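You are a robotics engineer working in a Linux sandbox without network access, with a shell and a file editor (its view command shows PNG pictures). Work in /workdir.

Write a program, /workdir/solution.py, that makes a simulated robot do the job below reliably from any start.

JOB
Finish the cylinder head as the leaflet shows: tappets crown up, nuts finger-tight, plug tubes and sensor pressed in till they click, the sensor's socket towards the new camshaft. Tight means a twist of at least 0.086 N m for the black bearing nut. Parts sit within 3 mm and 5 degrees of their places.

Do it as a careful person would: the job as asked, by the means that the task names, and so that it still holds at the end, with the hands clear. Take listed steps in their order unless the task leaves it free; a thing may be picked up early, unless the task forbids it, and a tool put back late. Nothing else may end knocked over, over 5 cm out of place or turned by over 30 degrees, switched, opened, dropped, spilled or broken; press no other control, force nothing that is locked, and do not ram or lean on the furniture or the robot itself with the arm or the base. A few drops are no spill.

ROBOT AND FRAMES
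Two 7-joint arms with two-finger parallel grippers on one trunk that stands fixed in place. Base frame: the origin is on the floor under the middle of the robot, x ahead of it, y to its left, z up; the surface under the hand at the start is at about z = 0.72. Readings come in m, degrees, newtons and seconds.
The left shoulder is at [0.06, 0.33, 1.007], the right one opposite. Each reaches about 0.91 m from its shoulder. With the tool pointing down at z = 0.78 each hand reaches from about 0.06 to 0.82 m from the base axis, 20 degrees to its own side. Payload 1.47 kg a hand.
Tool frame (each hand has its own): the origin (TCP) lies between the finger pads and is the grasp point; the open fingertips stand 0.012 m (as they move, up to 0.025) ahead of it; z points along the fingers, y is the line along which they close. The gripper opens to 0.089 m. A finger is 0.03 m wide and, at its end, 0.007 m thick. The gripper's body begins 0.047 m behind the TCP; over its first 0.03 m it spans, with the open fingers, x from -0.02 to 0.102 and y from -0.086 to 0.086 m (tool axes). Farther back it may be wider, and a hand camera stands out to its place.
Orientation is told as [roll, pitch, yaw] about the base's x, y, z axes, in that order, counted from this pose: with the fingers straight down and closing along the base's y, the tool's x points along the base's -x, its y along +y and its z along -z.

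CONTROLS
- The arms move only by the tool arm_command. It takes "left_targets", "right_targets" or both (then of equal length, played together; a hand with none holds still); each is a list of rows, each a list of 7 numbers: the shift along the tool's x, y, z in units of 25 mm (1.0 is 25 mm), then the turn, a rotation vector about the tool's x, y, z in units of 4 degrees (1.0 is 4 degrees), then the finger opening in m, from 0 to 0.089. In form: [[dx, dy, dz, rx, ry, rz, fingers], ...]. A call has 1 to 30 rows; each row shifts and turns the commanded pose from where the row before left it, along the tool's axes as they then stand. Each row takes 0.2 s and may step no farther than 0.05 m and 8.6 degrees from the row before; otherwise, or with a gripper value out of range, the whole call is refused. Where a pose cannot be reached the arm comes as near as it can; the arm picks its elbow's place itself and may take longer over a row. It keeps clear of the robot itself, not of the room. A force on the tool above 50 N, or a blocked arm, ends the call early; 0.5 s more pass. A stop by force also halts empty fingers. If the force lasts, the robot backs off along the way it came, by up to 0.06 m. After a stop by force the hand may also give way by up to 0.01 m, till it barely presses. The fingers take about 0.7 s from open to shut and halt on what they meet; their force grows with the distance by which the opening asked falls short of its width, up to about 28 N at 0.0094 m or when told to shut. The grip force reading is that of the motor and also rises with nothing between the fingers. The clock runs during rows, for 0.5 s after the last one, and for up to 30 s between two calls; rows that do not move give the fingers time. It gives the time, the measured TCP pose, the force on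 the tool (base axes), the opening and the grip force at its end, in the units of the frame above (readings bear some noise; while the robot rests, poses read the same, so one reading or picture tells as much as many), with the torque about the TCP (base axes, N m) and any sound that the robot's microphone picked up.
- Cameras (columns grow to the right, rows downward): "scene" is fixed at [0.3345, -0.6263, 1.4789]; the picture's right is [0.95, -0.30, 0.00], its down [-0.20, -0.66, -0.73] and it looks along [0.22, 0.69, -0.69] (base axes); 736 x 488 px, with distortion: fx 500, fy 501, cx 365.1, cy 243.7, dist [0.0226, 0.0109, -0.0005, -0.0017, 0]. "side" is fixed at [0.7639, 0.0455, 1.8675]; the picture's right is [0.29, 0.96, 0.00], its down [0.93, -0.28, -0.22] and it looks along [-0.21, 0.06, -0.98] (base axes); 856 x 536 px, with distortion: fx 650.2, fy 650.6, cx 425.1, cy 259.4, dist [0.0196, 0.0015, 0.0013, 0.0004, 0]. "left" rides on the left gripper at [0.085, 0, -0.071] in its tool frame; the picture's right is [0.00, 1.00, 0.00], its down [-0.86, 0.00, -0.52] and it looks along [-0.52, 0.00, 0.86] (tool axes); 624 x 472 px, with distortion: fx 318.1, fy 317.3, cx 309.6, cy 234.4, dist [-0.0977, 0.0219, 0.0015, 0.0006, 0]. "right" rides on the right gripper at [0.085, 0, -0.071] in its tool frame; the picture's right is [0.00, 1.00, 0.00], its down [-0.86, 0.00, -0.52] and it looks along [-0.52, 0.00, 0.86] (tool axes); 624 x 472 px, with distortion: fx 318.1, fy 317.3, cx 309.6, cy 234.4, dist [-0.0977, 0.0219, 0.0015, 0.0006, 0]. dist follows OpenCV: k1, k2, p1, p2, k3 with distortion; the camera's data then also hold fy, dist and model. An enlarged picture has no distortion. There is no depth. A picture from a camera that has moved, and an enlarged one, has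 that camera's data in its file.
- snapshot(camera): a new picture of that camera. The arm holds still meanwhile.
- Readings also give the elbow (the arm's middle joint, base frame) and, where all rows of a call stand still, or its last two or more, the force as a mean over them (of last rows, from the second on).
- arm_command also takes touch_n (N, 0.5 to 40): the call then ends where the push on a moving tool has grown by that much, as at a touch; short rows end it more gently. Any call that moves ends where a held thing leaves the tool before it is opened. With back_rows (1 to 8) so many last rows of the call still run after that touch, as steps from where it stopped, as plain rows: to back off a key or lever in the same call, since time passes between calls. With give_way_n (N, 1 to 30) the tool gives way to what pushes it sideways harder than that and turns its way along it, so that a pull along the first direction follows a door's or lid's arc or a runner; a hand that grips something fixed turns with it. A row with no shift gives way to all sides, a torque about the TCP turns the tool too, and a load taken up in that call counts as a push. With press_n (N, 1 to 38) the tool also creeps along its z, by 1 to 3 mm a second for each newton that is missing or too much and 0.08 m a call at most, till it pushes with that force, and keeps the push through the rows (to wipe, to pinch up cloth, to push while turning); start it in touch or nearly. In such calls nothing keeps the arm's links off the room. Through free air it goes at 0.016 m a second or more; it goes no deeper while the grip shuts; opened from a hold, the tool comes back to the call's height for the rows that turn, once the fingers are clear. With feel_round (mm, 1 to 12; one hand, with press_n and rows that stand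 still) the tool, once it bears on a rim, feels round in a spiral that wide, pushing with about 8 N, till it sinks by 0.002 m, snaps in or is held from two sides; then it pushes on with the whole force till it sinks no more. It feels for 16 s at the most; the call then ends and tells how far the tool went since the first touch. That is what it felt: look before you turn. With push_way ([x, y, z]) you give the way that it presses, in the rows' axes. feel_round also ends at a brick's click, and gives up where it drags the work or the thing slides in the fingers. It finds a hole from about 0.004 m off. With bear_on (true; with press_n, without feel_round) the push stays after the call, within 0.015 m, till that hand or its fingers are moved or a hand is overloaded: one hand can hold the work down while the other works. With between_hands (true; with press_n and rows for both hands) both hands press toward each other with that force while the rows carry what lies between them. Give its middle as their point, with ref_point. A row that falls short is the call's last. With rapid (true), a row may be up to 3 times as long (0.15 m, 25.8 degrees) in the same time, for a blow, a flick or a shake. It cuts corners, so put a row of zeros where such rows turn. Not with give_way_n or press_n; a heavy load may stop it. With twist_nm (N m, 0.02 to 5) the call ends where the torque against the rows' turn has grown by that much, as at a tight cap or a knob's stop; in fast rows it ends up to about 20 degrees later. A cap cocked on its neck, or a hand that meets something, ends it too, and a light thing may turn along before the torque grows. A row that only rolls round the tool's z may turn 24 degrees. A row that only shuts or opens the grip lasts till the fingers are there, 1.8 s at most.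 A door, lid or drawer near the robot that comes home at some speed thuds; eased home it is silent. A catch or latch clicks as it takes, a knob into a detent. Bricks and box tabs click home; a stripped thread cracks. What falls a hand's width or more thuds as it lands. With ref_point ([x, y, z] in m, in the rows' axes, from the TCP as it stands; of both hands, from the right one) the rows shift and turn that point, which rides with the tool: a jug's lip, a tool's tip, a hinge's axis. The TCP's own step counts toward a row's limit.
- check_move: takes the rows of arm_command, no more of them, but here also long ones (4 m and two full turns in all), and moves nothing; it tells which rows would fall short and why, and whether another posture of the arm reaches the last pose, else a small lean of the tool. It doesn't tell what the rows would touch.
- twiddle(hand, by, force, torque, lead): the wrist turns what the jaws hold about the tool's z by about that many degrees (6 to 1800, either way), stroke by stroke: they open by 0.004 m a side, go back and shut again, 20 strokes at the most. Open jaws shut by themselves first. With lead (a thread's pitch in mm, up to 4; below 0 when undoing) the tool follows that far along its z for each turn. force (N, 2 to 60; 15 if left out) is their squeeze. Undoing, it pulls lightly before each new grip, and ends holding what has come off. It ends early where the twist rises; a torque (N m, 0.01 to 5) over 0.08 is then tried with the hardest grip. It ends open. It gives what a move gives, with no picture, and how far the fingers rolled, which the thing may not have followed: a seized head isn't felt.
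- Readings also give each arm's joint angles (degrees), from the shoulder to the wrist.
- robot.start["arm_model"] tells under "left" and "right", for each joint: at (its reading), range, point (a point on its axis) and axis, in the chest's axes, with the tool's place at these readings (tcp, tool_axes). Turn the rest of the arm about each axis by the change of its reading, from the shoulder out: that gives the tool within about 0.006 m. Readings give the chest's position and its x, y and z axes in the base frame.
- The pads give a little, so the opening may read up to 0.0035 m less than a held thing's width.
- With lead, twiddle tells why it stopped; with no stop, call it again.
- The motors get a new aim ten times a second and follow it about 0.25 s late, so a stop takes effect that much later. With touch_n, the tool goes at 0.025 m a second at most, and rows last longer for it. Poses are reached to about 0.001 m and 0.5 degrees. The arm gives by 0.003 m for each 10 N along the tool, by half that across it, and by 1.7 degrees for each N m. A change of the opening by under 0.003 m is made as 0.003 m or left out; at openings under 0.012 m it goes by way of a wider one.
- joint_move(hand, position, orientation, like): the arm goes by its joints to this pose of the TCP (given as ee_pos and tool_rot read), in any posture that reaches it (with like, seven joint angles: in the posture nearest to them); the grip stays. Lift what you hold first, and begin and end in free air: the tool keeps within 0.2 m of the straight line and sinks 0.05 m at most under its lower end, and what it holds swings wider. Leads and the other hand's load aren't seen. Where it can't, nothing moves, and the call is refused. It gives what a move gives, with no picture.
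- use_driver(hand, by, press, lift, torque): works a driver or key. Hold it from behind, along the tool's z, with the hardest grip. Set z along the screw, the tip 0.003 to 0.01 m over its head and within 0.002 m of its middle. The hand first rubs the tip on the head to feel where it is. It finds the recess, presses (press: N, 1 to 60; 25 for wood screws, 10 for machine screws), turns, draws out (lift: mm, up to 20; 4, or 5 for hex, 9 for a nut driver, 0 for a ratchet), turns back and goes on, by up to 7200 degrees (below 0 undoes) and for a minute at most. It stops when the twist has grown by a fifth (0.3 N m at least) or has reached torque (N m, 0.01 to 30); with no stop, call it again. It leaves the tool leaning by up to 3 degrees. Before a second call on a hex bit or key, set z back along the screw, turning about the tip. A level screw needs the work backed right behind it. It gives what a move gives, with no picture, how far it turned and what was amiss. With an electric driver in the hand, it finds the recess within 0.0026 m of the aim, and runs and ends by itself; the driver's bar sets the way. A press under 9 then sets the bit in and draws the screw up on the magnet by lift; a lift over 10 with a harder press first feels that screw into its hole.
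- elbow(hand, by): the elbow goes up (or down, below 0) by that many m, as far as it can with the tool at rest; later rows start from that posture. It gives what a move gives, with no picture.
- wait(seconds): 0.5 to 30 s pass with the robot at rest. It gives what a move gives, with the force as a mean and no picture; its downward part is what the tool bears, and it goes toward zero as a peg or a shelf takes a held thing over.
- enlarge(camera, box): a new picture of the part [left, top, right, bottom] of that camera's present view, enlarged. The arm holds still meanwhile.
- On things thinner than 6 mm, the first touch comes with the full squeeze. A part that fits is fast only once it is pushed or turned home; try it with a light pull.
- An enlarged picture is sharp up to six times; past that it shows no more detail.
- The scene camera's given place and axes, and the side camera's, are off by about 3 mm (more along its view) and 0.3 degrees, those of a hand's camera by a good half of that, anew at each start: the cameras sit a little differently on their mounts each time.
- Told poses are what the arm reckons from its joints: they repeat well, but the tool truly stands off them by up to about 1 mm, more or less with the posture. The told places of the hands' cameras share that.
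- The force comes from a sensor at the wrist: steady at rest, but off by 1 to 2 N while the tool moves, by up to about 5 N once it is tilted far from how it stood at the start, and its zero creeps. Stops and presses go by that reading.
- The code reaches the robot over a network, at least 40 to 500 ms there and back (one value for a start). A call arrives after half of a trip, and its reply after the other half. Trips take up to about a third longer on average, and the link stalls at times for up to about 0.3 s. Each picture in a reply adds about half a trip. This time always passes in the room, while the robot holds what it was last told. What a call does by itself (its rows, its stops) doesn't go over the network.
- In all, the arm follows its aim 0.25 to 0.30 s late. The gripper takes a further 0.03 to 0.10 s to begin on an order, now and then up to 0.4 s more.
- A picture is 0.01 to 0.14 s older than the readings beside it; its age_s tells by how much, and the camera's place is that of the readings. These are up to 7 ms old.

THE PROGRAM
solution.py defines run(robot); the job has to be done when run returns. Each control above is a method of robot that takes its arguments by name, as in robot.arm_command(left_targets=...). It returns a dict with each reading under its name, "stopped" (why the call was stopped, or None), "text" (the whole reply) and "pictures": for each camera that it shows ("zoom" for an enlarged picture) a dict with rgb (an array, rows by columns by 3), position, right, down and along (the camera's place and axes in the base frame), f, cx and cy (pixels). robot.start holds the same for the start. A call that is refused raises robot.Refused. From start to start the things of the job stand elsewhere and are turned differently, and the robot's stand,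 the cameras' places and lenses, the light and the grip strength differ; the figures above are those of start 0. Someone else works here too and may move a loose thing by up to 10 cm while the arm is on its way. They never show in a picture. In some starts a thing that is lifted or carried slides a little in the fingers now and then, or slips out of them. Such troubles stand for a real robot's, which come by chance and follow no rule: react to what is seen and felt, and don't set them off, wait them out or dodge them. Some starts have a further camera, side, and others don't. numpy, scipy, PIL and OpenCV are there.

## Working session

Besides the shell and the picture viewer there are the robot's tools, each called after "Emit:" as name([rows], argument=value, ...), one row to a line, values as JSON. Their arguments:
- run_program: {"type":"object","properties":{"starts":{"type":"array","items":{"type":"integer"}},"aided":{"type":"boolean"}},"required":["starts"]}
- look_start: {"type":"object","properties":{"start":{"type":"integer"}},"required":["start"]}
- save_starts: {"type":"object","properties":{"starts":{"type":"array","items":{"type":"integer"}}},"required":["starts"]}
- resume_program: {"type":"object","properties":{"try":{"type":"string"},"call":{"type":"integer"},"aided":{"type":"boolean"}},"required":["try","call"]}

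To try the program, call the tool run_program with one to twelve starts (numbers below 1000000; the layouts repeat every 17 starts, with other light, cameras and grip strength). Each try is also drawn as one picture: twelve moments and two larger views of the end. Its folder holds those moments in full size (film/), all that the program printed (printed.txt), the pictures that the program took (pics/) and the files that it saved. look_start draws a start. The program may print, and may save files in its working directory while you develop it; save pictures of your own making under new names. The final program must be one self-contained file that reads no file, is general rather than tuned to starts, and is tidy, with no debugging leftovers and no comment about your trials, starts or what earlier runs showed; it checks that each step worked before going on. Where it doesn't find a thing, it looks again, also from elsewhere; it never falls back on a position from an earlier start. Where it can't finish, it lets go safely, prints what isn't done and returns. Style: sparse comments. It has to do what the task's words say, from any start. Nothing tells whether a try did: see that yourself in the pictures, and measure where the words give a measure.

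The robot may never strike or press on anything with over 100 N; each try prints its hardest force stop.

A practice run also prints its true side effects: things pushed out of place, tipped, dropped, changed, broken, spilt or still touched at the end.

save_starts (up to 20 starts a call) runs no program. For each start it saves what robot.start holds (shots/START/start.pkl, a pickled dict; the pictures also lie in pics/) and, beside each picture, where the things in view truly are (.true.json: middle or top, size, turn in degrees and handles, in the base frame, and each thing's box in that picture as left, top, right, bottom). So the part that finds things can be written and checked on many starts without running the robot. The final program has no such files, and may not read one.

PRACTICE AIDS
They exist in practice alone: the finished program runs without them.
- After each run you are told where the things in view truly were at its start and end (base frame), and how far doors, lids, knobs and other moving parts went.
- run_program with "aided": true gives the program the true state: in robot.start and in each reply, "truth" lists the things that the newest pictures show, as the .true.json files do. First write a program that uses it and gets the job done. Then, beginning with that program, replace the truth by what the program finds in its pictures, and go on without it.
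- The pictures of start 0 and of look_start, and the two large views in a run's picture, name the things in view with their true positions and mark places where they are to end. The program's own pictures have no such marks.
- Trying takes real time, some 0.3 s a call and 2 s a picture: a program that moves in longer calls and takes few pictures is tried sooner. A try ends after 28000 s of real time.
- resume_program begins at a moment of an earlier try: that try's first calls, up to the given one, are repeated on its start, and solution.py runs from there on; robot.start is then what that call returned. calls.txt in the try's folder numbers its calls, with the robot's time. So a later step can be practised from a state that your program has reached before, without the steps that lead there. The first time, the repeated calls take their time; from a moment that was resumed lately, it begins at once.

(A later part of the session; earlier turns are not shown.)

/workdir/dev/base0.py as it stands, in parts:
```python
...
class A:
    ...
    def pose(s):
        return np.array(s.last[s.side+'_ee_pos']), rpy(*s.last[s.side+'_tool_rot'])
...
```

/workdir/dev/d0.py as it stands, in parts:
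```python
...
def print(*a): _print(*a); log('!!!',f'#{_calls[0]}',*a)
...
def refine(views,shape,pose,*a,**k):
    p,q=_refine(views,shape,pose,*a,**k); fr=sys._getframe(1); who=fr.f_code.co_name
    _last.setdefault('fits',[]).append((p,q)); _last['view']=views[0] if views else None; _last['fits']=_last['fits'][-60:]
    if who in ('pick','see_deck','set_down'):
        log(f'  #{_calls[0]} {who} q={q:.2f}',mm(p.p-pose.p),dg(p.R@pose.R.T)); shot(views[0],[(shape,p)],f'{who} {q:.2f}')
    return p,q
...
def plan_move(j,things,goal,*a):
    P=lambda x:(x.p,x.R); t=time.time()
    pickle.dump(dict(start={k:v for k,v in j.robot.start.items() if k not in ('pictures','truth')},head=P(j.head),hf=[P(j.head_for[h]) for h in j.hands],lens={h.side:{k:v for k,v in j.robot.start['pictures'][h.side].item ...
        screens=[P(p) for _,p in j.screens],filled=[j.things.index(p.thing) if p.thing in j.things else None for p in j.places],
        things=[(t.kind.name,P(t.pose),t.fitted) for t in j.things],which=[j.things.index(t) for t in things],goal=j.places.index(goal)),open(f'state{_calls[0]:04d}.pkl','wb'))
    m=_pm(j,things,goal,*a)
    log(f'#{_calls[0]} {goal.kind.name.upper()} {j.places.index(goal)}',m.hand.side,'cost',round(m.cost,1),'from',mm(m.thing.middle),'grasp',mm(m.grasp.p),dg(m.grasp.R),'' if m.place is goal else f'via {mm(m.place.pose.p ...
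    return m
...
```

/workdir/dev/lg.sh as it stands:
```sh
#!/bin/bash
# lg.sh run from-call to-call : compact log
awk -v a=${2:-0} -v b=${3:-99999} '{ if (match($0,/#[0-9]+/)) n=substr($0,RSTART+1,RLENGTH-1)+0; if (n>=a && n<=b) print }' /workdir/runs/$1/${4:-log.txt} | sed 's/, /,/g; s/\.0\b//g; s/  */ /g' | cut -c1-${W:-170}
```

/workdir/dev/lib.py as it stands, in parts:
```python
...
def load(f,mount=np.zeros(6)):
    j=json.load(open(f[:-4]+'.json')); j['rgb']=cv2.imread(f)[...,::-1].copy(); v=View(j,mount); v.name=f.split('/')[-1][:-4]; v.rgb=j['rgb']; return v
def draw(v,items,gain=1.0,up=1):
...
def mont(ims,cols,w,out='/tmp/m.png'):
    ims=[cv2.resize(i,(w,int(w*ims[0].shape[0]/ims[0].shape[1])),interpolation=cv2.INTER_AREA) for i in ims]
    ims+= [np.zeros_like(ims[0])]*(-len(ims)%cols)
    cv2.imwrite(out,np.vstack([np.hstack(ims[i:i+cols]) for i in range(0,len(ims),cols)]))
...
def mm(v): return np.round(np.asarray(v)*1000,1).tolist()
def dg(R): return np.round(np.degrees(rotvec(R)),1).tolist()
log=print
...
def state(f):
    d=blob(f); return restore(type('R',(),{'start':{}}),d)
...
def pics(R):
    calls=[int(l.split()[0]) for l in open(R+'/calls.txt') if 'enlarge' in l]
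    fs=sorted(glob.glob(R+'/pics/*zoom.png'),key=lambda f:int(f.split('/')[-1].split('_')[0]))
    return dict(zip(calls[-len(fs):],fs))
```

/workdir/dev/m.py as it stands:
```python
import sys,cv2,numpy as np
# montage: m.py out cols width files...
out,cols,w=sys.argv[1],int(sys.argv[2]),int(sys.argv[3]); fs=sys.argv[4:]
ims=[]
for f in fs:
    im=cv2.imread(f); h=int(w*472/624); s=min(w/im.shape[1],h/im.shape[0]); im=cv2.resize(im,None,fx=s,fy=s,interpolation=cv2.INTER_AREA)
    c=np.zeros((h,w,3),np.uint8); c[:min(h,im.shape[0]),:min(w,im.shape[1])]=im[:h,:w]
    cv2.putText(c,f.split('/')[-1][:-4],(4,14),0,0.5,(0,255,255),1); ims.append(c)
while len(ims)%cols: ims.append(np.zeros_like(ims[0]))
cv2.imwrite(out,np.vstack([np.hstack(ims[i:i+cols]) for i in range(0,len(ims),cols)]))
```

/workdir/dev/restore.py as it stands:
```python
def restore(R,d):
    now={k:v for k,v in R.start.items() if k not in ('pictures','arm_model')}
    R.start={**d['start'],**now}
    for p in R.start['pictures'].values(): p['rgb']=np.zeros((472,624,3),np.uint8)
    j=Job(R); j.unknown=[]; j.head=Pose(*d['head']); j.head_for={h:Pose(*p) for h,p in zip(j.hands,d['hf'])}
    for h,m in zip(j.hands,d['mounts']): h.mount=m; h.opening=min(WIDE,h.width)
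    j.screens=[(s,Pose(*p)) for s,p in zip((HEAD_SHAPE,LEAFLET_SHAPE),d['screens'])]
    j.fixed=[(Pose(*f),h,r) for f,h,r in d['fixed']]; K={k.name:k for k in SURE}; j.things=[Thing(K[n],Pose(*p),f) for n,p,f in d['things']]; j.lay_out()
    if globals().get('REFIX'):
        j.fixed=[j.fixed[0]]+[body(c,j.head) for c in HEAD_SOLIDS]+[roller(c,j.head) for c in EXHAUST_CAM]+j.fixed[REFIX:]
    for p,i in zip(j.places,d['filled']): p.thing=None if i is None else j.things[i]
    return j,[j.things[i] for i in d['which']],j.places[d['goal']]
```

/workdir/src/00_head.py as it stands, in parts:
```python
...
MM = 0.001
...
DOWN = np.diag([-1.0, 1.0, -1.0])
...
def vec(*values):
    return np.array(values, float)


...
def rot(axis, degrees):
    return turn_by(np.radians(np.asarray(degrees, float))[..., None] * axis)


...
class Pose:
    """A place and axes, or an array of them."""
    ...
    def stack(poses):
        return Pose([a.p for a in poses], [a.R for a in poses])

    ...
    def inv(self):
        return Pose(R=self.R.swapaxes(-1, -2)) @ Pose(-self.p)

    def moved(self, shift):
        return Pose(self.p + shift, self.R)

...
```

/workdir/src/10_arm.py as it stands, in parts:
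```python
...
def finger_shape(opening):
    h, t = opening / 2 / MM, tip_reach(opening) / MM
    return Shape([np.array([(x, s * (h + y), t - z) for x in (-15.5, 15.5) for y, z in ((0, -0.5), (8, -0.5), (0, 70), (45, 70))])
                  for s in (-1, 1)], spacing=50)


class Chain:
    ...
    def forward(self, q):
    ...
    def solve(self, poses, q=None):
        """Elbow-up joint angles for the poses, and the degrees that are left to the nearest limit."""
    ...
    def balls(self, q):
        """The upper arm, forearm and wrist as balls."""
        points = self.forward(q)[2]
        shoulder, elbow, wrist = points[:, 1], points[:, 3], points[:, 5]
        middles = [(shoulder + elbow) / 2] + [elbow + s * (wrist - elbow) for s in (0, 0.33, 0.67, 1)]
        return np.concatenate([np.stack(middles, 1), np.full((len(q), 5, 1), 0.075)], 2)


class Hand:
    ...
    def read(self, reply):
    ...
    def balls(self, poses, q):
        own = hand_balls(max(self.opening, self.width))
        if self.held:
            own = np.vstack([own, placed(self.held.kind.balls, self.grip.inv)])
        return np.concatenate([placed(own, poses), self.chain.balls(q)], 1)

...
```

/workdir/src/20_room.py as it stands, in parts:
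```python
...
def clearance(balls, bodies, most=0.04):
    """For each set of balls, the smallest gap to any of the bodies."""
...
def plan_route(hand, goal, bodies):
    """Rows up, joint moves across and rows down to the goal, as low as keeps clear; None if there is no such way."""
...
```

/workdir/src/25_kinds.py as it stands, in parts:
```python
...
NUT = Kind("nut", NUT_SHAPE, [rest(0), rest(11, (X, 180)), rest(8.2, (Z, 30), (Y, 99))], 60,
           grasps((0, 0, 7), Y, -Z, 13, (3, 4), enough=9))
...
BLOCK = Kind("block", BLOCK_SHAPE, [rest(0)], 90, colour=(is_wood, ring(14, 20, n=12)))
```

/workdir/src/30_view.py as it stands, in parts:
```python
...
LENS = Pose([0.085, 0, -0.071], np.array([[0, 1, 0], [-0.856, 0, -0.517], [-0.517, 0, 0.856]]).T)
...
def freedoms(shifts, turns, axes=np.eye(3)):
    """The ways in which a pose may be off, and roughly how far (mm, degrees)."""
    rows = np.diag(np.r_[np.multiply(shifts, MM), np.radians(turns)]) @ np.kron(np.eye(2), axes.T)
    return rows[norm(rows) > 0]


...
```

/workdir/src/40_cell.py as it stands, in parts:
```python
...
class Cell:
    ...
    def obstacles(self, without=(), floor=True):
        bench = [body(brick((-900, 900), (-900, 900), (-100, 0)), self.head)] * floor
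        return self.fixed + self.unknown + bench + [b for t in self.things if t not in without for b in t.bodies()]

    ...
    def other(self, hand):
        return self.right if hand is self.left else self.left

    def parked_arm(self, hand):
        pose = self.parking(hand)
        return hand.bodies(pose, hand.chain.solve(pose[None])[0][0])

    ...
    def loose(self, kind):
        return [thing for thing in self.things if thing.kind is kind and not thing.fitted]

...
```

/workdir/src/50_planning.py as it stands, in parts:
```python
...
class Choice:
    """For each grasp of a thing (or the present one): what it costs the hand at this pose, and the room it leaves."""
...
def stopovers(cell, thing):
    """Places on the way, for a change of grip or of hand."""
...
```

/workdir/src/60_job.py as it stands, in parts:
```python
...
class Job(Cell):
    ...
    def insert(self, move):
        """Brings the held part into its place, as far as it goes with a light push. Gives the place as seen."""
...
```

View /tmp/m.png

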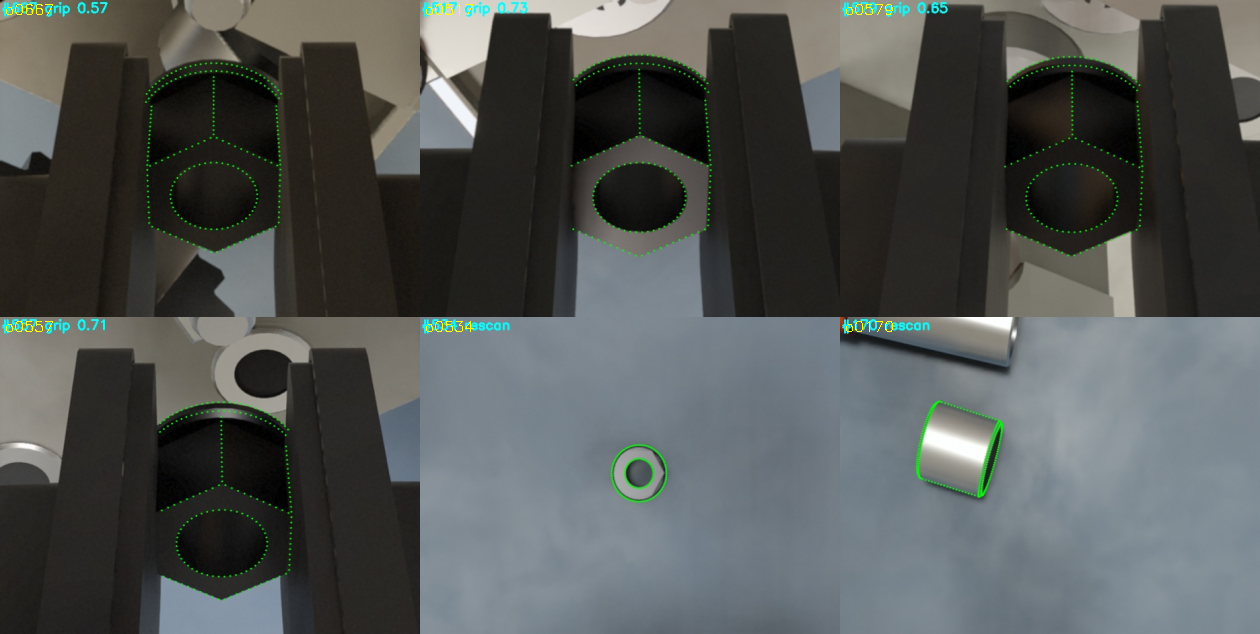

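```bash
cd /workdir; W=140 dev/lg.sh 025_start34 655 667 trace.txt | sed "s/ M\[[^]]*\]//; s/arm_c //" | cut -c1-100 | tail -8; dev/lg.sh 025_start34 500 666 | grep "grip\|NUT"| cut -c1-110; grep -E "^#(487|488) " runs/025_start36/texts.txt | cut -c1-420; grep -h -E "felt|sank|sunk" runs/025_start3*/texts.txt | cut -c1-330 | head -3; python3 - <<'E'
import sys; sys.path.insert(0,'dev')
from lib import *
P=pics('runs/025_start34'); cs=[c for c in P if 560<c<668]
L=open('runs/025_start34/log.txt').read(); cs=[c for c in cs if f'#{c} grip' in L][-4:]
mont([draw(load(P[c]),[],2.0) for c in cs],4,400); print(cs)
E
```

```text
#659 l 2 p[410.7,-30.9,799.4] r[-0.1,0,120.3] F[0,-0.1,-0.8] w25.5 
#660 l 10 {'touch_n': 4} p[411.2,-31.3,749] r[-0.1,0,120.3] F[0,0.1,-0.5] w25.5 
#661 l 1 p[410.9,-31.1,749.8] r[0.3,0.4,120.3] F[0.2,-0.3,-0.5] w25.5 
#662 l 1 p[410.8,-31.1,749.5] r[0.3,0.4,120.3] F[-0.1,-0.3,-0.6] w13.3 
#663 l 5 p[410.9,-30.9,800] r[0.4,0.3,120.3] F[0.1,0,-0.9] w13.3 
#664 l 4 p[375.6,4.2,900.2] r[0.3,0.4,120.3] F[0.1,-0.2,-0.8] w13.3 
#665 joint l p[520.5,240.3,899.8] r[0.3,0.4,120.2] F[0.3,-0.1,-0.7] w13.3 
#666 l 2 p[569.7,229.8,899.1] r[0.3,0.3,120.2] F[-0.1,0,-0.5] w13.3 
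 #509 grip q=0.70 q0=0.70 max=0.78 tool: [-1.4,-0,0.9] [0,-1.1,-0] w13.3
#524 NUT 14 left cost 6.3 from [481,25.6,725.6] grasp [0,0,31.6] [0,180,0] plan 0s T869
 #544 grip q=0.56 q0=0.56 max=0.60 tool: [-1.1,0.1,0.4] [0,-0.8,-0] w12.7
#561 NUT 15 right cost 5.1 from [756.8,12.4,725.6] grasp [-1.6,0,32] [-0,-165,-0] via [410.1,-31.9,720] plan 2
 #580 grip q=0.79 q0=0.79 max=0.79 tool: [-0.5,-0.2,0.4] [0,-0.2,-0] w12.7
#591 NUT 15 left cost 2.4 from [410.6,-31.5,724.8] grasp [0,0,30.1] [0,180,0] plan 0s T1007
 #609 grip q=0.60 q0=0.60 max=0.60 tool: [-0.8,0.2,-0.7] [0,-1,-0] w12.7
#625 NUT 16 right cost 0.8 from [724.6,-77.6,725.6] grasp [0,0,28.6] [0,180,0] via [410.1,-31.9,720] plan 2s T
 #638 grip q=0.78 q0=0.78 max=0.78 tool: [-0.8,-0.1,0.6] [0,-0.5,0] w12.7
#649 NUT 16 left cost 2.4 from [410.2,-31.8,724.7] grasp [0,0,30.1] [0,180,0] plan 0s T1132
#487 t: 1039.2 | left_ee_pos: [0.3306, 0.3972, 1.1303] | left_tool_rot: [0.0, 0.1, -180.0] | left_ft_force: [0.0, 0.4, 0.3] | left_mean force: [-0.02, 0.46, 0.25] | left_moment: [-0.07, 0.02, -0.02] | left_gripper_width: 0.0696 | left_gripper_force: 0.1 | left_joint angles: [-13.0, -36.7, -0.6, 122.3, -0.3, 94.3, -13.5] | left_elbow: [-0.07, 0.3008, 1.2729] | right_ee_pos: [0.5768, -0.1344, 0.8684] | right_tool_rot: 
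#488 t: 1114.1 | left_ee_pos: [0.3306, 0.3972, 1.1303] | left_tool_rot: [0.0, 0.1, -180.0] | left_ft_force: [0.0, 0.6, 0.4] | left_mean force: [-0.14, 0.61, 0.34] | left_moment: [-0.09, 0.02, -0.02] | left_gripper_width: 0.0696 | left_gripper_force: 0.0 | left_joint angles: [-13.0, -36.7, -0.6, 122.3, -0.3, 94.3, -13.5] | left_elbow: [-0.07, 0.3008, 1.2729] | right_ee_pos: [0.5771, -0.1345, 0.8628] | right_tool_rot: 
#229 t: 475.1 | left_ee_pos: [0.5972, 0.0031, 0.8204] | left_tool_rot: [-0.3, -1.0, 89.7] | left_ft_force: [-0.5, 1.5, 1.9] | left_mean force: [-1.7, 2.75, 5.45] | left_moment: [-0.14, -0.02, -0.02] | left_gripper_width: 0.0276 | left_gripper_force: 28.0 | left_joint angles: [30.4, 39.9, 1.7, 84.7, -2.6, 55.7, -57.1] | left_elbo
#230 t: 483.6 | left_ee_pos: [0.5964, 0.0037, 0.8206] | left_tool_rot: [-1.7, -0.6, 90.5] | left_ft_force: [0.3, 0.8, 1.1] | left_mean force: [-1.85, 2.02, 7.52] | left_moment: [-0.14, -0.01, -0.03] | left_gripper_width: 0.0276 | left_gripper_force: 28.1 | left_joint angles: [30.4, 38.6, 1.8, 87.2, -3.2, 53.1, -55.9] | left_elbo
[580, 609, 638, 667]
```

View /tmp/m.png

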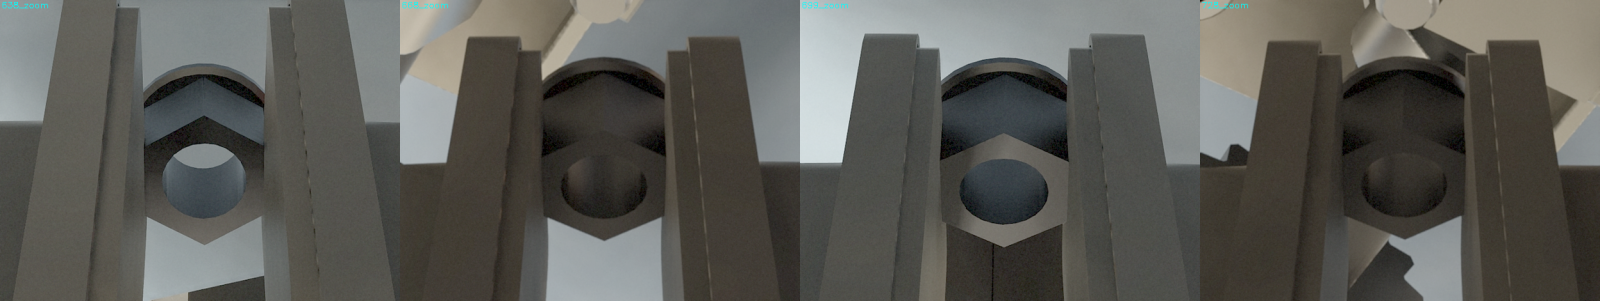

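```bash
cd /workdir; python3 - <<'E'
import sys,re; sys.path.insert(0,'dev')
from lib import *
R='runs/025_start34'; P=pics(R); j,_,_=state(R+'/state0649.pkl'); h=j.left
for c,w in ((509,13.3),(544,12.7),(609,12.7),(667,13.3)):
    v=load(P[c],h.mount); tool=v.told@LENS.inv; v.screens=[(finger_shape(w*MM),tool)]
    print(c,v.size,v.focal,v.centre,end=' ')
    g=tool@Pose([0,0,.0301],DOWN@rot(Z,0))
    o=[]
    for dz in (-3,-2,-1,0,1,2,3):
        best=max((refine([v],NUT.shape,g.moved(tool.R@vec(dx,0,dz)*MM),freedoms((2,1,0),(2,3,5),tool.R),.001) for dx in (-2,-1,0,1)),key=lambda f:f[1])
        o.append(f"{dz}:{(tool.inv@best[0]@NUT.middle)[0]*1000:.1f}/{best[1]:.2f}/{dg(tool.R.T@best[0].R@g.R.T@tool.R)[2]}")
    print(*o)
E
grep -h -E "felt|sank|sunk" runs/025_start3*/texts.txt | sed 's/.*chest axes[^|]*|//' | cut -c1-330 | head -5;  grep -E "^#(488) " runs/025_start36/texts.txt | sed 's/.*chest axes[^|]*|//' | cut -c1-300; grep -h -A0 "pick q" runs/025_start36/log.txt | awk '$1>"#500" && $1<"#580"'
```

```text
509 [624. 471.] [1864.4 1864.4] [ 327.1 -133.5] -3:0.4/0.70/-0.6 -2:-0.8/0.75/-0.1 -1:-1.8/0.75/0.4 0:-2.7/0.72/1.0 1:-3.3/0.63/1.5 2:-2.6/0.53/1.5 3:-3.1/0.42/2.1
544 [624. 471.] [1868.6 1868.6] [309.2 -98.2] -3:1.2/0.37/3.3 -2:0.4/0.41/0.0 -1:2.1/0.49/-0.8 0:1.1/0.50/-0.5 1:0.1/0.53/-0.5 2:-1.0/0.57/-0.3 3:-1.9/0.59/-1.2
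609 [624. 471.] [1868.6 1868.6] [ 327.2 -116.2] -3:1.6/0.50/1.1 -2:0.6/0.55/0.6 -1:-0.5/0.60/1.3 0:-1.4/0.59/1.5 1:-2.5/0.58/0.4 2:-3.6/0.60/-0.7 3:-4.6/0.54/-0.1
667 [624. 471.] [1868.6 1868.6] [ 327.2 -110.4] -3:2.3/0.46/-2.3 -2:1.2/0.50/-5.5 -1:0.2/0.54/-4.8 0:-0.8/0.53/-3.2 1:-1.8/0.53/-2.8 2:-2.9/0.56/-2.4 3:-3.9/0.57/-0.4
 stopped in row 2 (left hand): it sank and bears again, or is held from two sides; the commanded pose is now the measured one
 stopped in row 2 (left hand): it sank and bears again, or is held from two sides; the commanded pose is now the measured one
 fingers rolled: 978.0 | strokes: 8 | stopped: the twist at the wrist rose to the torque asked for
  #506 pick q=0.54 [-0.2, 0.1, 0.0] [0.0, 0.0, 2.7]
  #506 pick q=0.53 [-0.2, 0.1, 0.0] [0.0, 0.0, -36.9]
  #506 pick q=0.54 [-0.2, 0.1, 0.0] [0.0, 0.0, -17.3]
  #537 pick q=0.75 [1.3, 0.4, 0.0] [0.0, 0.0, -1.0]
  #537 pick q=0.75 [1.3, 0.4, 0.0] [0.0, 0.0, 19.0]
  #537 pick q=0.75 [1.3, 0.4, 0.0] [0.0, 0.0, -21.0]
  #565 pick q=0.76 [0.2, 0.9, 0.0] [0.0, 0.0, 7.5]
  #565 pick q=0.76 [0.2, 0.9, 0.0] [0.0, 0.0, 27.5]
  #565 pick q=0.76 [0.2, 0.9, 0.0] [0.0, 0.0, -12.4]
```

```bash
cd /workdir; cat > dev/slides.py <<'E'
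import sys,re,glob
for d in sorted(sum((glob.glob('/workdir/runs/'+a+'*') for a in sys.argv[1:]),[])):
    for l in open(d+'/log.txt'):
        m=re.match(r'#(\d+) ([A-Z ]+) (\d+) (\w).*grasp (\[.*?\]) (\[.*?\])',l)
        if m: cur=m
        m=re.match(r'  #(\d+) grip q=(\S+) q0=(\S+) max=(\S+) tool: (\[.*?\]) (\[.*?\]) (\S+)',l)
        if m and (sum(x*x for x in eval(m[5]))>2.2**2 or max(map(abs,eval(m[6])))>3 or float(m[2])<.4): print(d[-2:],m[1],cur[2][:3],cur[4],m[2],m[3],m[4],m[5].replace(' ',''),m[6].replace(' ',''),m[7])
E
python3 dev/slides.py 025; W=130 dev/lg.sh 025_start36 184 250 | sed "s/ M\[[^]]*\]//"; python3 -c "
import sys; sys.path.insert(0,'dev')
from lib import *
j,_,_=state('runs/025_start34/state0649.pkl'); print(np.degrees(j.left.chain.range).T)"
```

```text
34 667 NUT l 0.57 0.57 0.59 [-2.9,0.2,1.8] [0.0,-1.9,0.0] w13.3
36 234 TAP l 0.76 0.76 0.77 [0.4,0.1,3.6] [-0.0,0.1,0.0] w27.6
36 579 NUT r 0.65 0.65 0.66 [-2.5,-0.2,-0.8] [0.0,-1.0,0.0] w12.9
40 557 NUT l 0.71 0.71 0.72 [-2.7,-0.2,-1.9] [-0.0,-0.9,-0.0] w12.7
 #184 seen [('tappet',[819.7,283.9,734],0)]
#184 TAPPET 4 left cost 11.1 from [599.7,189.1,734] grasp [19.2,0,27.7] [-0,-120,-0] via [460.8,328.3,720] plan 11s T295
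 #187 pick q=0.70 [-0.6,0.1,0] [-0,0,-0.2]
 #194 grip q=0.74 q0=0.74 max=0.75 tool: [-0.2,0,-0.6] [0,-0.3,-0] w27.6
 #202 lower [0.2,1,-0.8] [-0.3,0,0.3] True
#205 TAPPET 4 left cost 8.4 from [460.9,329.3,731.2] grasp [-4,0,42] [0,180,0] plan 3s T322
 #211 pick q=0.76 [0.6,1.6,0] [0,0,0.9]
 #219 grip q=0.72 q0=0.72 max=0.73 tool: [0.2,0.1,-1.1] [-0,0.8,0] w27.6
 #220 see_deck q=0.72 [0.5,-0.1,0.2] [0,0,0]
 #228 lower [0.1,1.1,15.5] [-0.7,1.3,0.2] True
 #229 arm_c l 2 {'press_n': 10,'feel_round': 1.5} p[597.2,3.1,820.4] r[-0.3,-1,89.7] F[-0.5,1.5,1.9] w27.6 it
 #230 arm_c l 2 {'press_n': 10,'feel_round': 4} p[596.4,3.7,820.6] r[-1.7,-0.6,90.5] F[0.3,0.8,1.1] w27.6 it 
 #234 grip q=0.76 q0=0.76 max=0.77 tool: [0.4,0.1,3.6] [-0,0.1,0] w27.6
 #236 see_deck q=0.71 [0.5,-0.2,0.2] [0,0,0]
 #239 lower [0.3,0.3,11.2] [-0.6,0.7,0] True
 #240 arm_c l 2 {'press_n': 10,'feel_round': 1.5} p[598,3.9,820.5] r[0.1,-0.5,89.8] F[-6.5,-3.9,8.6] w27.6 
 #245 sits q=0.73 [0.4,0.1,0.3] [-0.8,0.4,0.1]
#245 TAPPET 5 left cost 2.2 from [819.7,283.9,734] grasp [18.6,0,2.9] [0,-75,0] via [460.5,220.3,734] plan 10s T385
 #250 pick q=0.72 [0.1,0.5,0] [0,0,0]
[[-175. -116. -175.   -3. -175.  -95. -175.]
 [ 175.  118.  175.  181.  175.  178.  175.]]
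```

```bash
cd /workdir; dev/lg.sh 025_start36 250 330 | grep -n "grip\|sits\|pick" | cut -c1-50 | head -12; rm -f /tmp/m.png; cd runs/025_start36; python3 ../../dev/m.py /tmp/m.png 4 380 o0184.jpg o0187.jpg o0211.jpg o0245.jpg o0250.jpg $(ls o02[6-9]*.jpg o03[0-1]*.jpg | head -7)
```

```text
1: #250 pick q=0.72 [0.1,0.5,0] [0,0,0]
2: #261 grip q=0.78 q0=0.78 max=0.79 tool: [-0.1,0
5: #274 pick q=0.48 [-2.7,0.2,0] [0,-0,-0.5]
6: #285 grip q=0.71 q0=0.71 max=0.71 tool: [0.1,-0
9: #296 pick q=0.73 [0.7,-0.1,0] [-0,0,3.6]
10: #303 grip q=0.77 q0=0.77 max=0.78 tool: [-0.3,
13: #317 sits q=0.80 [0.5,0.1,-0.2] [-1,0.4,0.1]
15: #323 pick q=0.72 [1,-0.9,0] [-0,-0,0.5]
```

View /tmp/m.png

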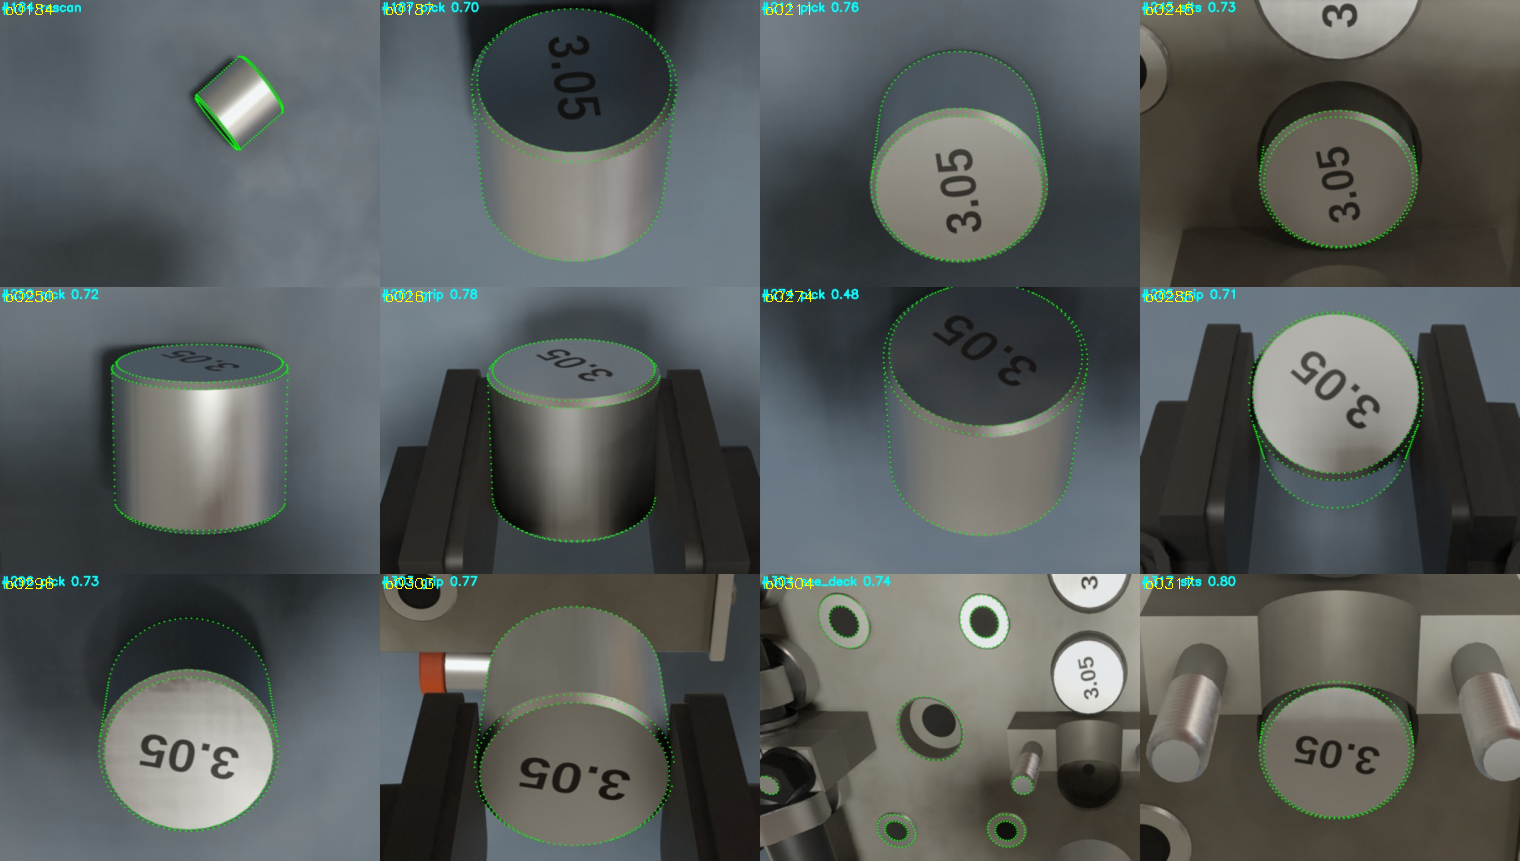

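```bash
cd /workdir
cat > dev/t4.py <<'E'
from lib import *
j,th,goal=state(sys.argv[1]); t=th[0]; print(t.kind.name,mm(t.middle),dg(t.pose.R),'head',mm(j.head.p),'block',[mm(b.middle) for b in j.loose(BLOCK)])
for h in j.hands:
    f=lambda c:int(np.isfinite(c.costs).sum())
    a,g=Choice(j,h,t,t.pose),Choice(j,h,t,goal.pose,True); print(h.side,'pick',f(a),'goal',f(g),'both',np.isfinite(a.costs+g.costs).sum(),[f(Choice(j,h,t,p.pose)) for p in stopovers(j,t)[:10]])
E
python3 dev/t4.py runs/025_start40/state0254.pkl; python3 dev/t4.py runs/025_start40/state0262.pkl; dev/lg.sh 025_start40 252 262 | cut -c1-150;  dev/lg.sh 025_start40 640 652 | cut -c1-150; dev/lg.sh 025_start34 770 782 | cut -c1-150; rm -f /tmp/m.png; cd runs/025_start40;  python3 ../../dev/m.py /tmp/m.png 3 500 o0252.jpg o0260.jpg o0262.jpg
```

```text
camshaft [288.6, 7.1, 750.0] [0.0, 0.0, 176.1] head [514.8, -102.8, 720.0] block [[567.3, -372.0, 730.0]]
left pick 2 goal 92 both 1 [200, 160, 200, 236, 218, 236, 218, 218, 184, 212]
right pick 2 goal 92 both 1 [0, 18, 0, 0, 36, 76, 36, 0, 16, 76]
bearing cap [606.5, -327.7, 730.1] [0.0, 0.0, 100.1] head [514.8, -102.8, 720.0] block [[567.3, -372.0, 730.0]]
left pick 0 goal 918 both 0 [581, 702, 0, 598, 719, 731, 0, 737, 646, 730]
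right pick 530 goal 918 both 376 [575, 711, 776, 742, 742, 492, 680, 464, 638, 620]
 #252 seen [('sensor',[596.2,-431.8,731],0)]
 #254 seen []
!!! SKIP no way to bring a sensor to its place
#254 CAMSHAFT 7 right cost 24.8 from [288.6,7.1,750] grasp [7.1,27,22.2] [116.4,-116.4,-20.5] plan 0s T382
 #260 pick q=0.54 [-2.6,0.4,-8.4] [-0.9,9.1,1.1]
!!! #260 Trying again: the camshaft is not where it was.
 #262 seen [('mshaft',[285.6,7.4,740.6],1)]
!!! SKIP no way to bring a camshaft to its place
#262 BEARING CAP 8 right cost 0.4 from [470.1,-345.4,730.1] grasp [0,0,25] [127.3,127.3,0] plan 1s T401
 #643 pick q=0.59 [0.9,-1.3,0] [-0,-0,1]
!!! #652 Trying again: no clear way for the right arm.
 #773 pick q=0.51 [-2.4,-0.4,0] [0,-0,-1]
!!! #782 Trying again: no clear way for the left arm.
```

View /tmp/m.png

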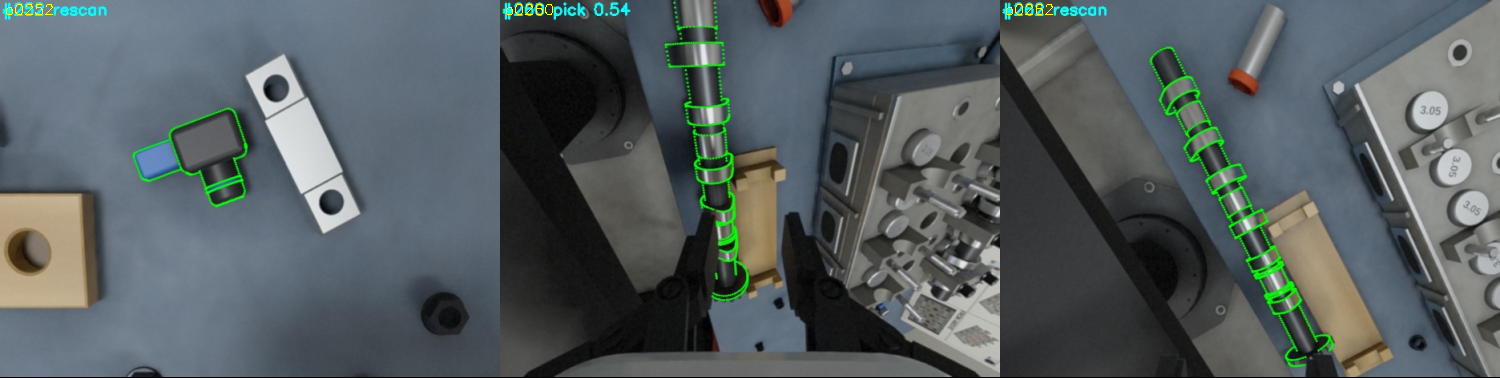

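```bash
cd /workdir; cat > dev/t5.py <<'E'
from lib import *
j,th,goal=state(sys.argv[1]); m=plan_move(j,th,goal); h=m.hand; t=m.thing
a=(t.pose@m.pick_turn@m.grasp).moved(.05*Z); b=(m.place.pose@m.place_turn@m.grasp).moved(.06*Z)
h.aim=a; h.q=h.chain.solve(a[None])[0][0]; h.held=t; h.grip=m.grasp; h.opening=0; h.width=m.width
B=j.obstacles([t])+j.parked_arm(j.other(h))
print(h.side,mm(a.p),a.R[:,2],mm(b.p),b.R[:,2],plan_route(h,b,B) is not None)
for p in (a,b):
    ps=Pose.stack([p.moved(z*Z) for z in (0,.05,.1,.15,.2)]); q,s=h.chain.solve(ps); print(s,mm(clearance(h.balls(ps,q),B)),np.degrees(q[0]).round())
qa,qb=h.chain.solve(Pose.stack([a.moved(.15*Z),b.moved(.15*Z)]))[0]; q=qa+np.linspace(0,1,11)[:,None]*(qb-qa); ps=Pose(*h.chain.forward(q)[:2]); print(mm(clearance(h.balls(ps,q),B)),mm(ps.p[:,2]))
E
ls runs/025_start40/state06[3-4]* runs/025_start34/state07[5-7]*; python3 dev/t5.py runs/025_start40/state06[3-4]*.pkl; python3 dev/t5.py $(ls runs/025_start34/state07[5-7]*.pkl | tail -1); tail -3 runs/025_start47/calls.txt | head -1; grep -c . runs/025_start47/log.txt; dev/lg.sh 025_start47 0 33 trace.txt | cut -c1-60 | sed -n '3,4p;13,30p'
```

```text
runs/025_start34/state0767.pkl
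runs/025_start40/state0637.pkl
right [648.7, -57.9, 805.8] [-0.27  0.04 -0.96] [421.3, 176.9, 816.6] [-0.1 -0.  -1. ] False
[ 14.89   8.89 -99.   -99.   -99.  ] [-3.6, 14.0, 33.1, 40.0, 40.0] [ 22.  62.   0.  47.   8.  85. -41.]
[50.26 47.53 43.   36.27 26.35] [40.0, 40.0, 40.0, 40.0, 40.0] [53. 41.  0. 82.  5. 60. 50.]
[-1.1, 3.2, 8.8, 24.1, 32.7, 40.0, 40.0, 40.0, 40.0, 40.0, 40.0] [875.5, 884.3, 893.3, 902.5, 911.7, 921.0, 930.3, 939.6, 948.7, 957.7, 966.6]
left [700.1, 455.0, 802.6] [-0.1   0.47 -0.88] [516.6, -145.4, 825.0] [ 0.61  0.61 -0.5 ] False
[39.57 38.11 34.75 29.08 20.02] [21.4, 40.0, 40.0, 40.0, 40.0] [ -2.  51.   0.  72. -31.  66. -66.]
[18.3  19.3  17.84 13.55  4.4 ] [40.0, 26.6, -17.2, -50.3, -75.0] [ 64.  67.   0.  50. -55.  91. 123.]
[40.0, 40.0, 40.0, 40.0, 40.0, 40.0, 40.0, 40.0, 40.0, -6.1, -50.3] [952.6, 952.0, 952.1, 952.8, 954.3, 956.3, 958.9, 962.2, 966.0, 970.3, 975.0]
32 60.6 s enlarge
2
#3 joint r p[523.4,-38.2,1156.3] r[-0.3,16.8,-140.1] F[0,-0.
#5 joint r p[497.2,-21.7,937.2] r[-0.1,17,-104.9] F[-0.8,-0.
#20 joint l p[474.1,218.8,1076.3] r[-7.8,4,-141.5] F[0,-0.2,
#21 joint l p[497.6,-22.5,936.8] r[-0.1,16.9,-104.9] F[0,-0.
#23 joint l p[454.3,21.3,1027.8] r[0.1,16.8,-165] F[0,-0.1,0
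#25 joint l p[470.5,50.9,975.7] r[1,8.7,148] F[-0.2,-0.2,-0.
#26 joint l p[497.1,95,936.9] r[0.2,16.8,105.2] F[0.1,-0.1,-
#28 joint l p[453.6,51.9,917.8] r[0.2,17.1,165] F[0,-0.1,0] 
#30 joint l p[518,72.2,938.1] r[-1.4,4,108.3] F[-0.2,0,0] M[
#31 joint l p[555.5,79.5,967.4] r[0.2,17.1,45.1] F[-0.2,-0.1
#33 joint l p[492.8,308.9,1081.1] r[6,6.2,111.7] F[-0.1,0.2,
```

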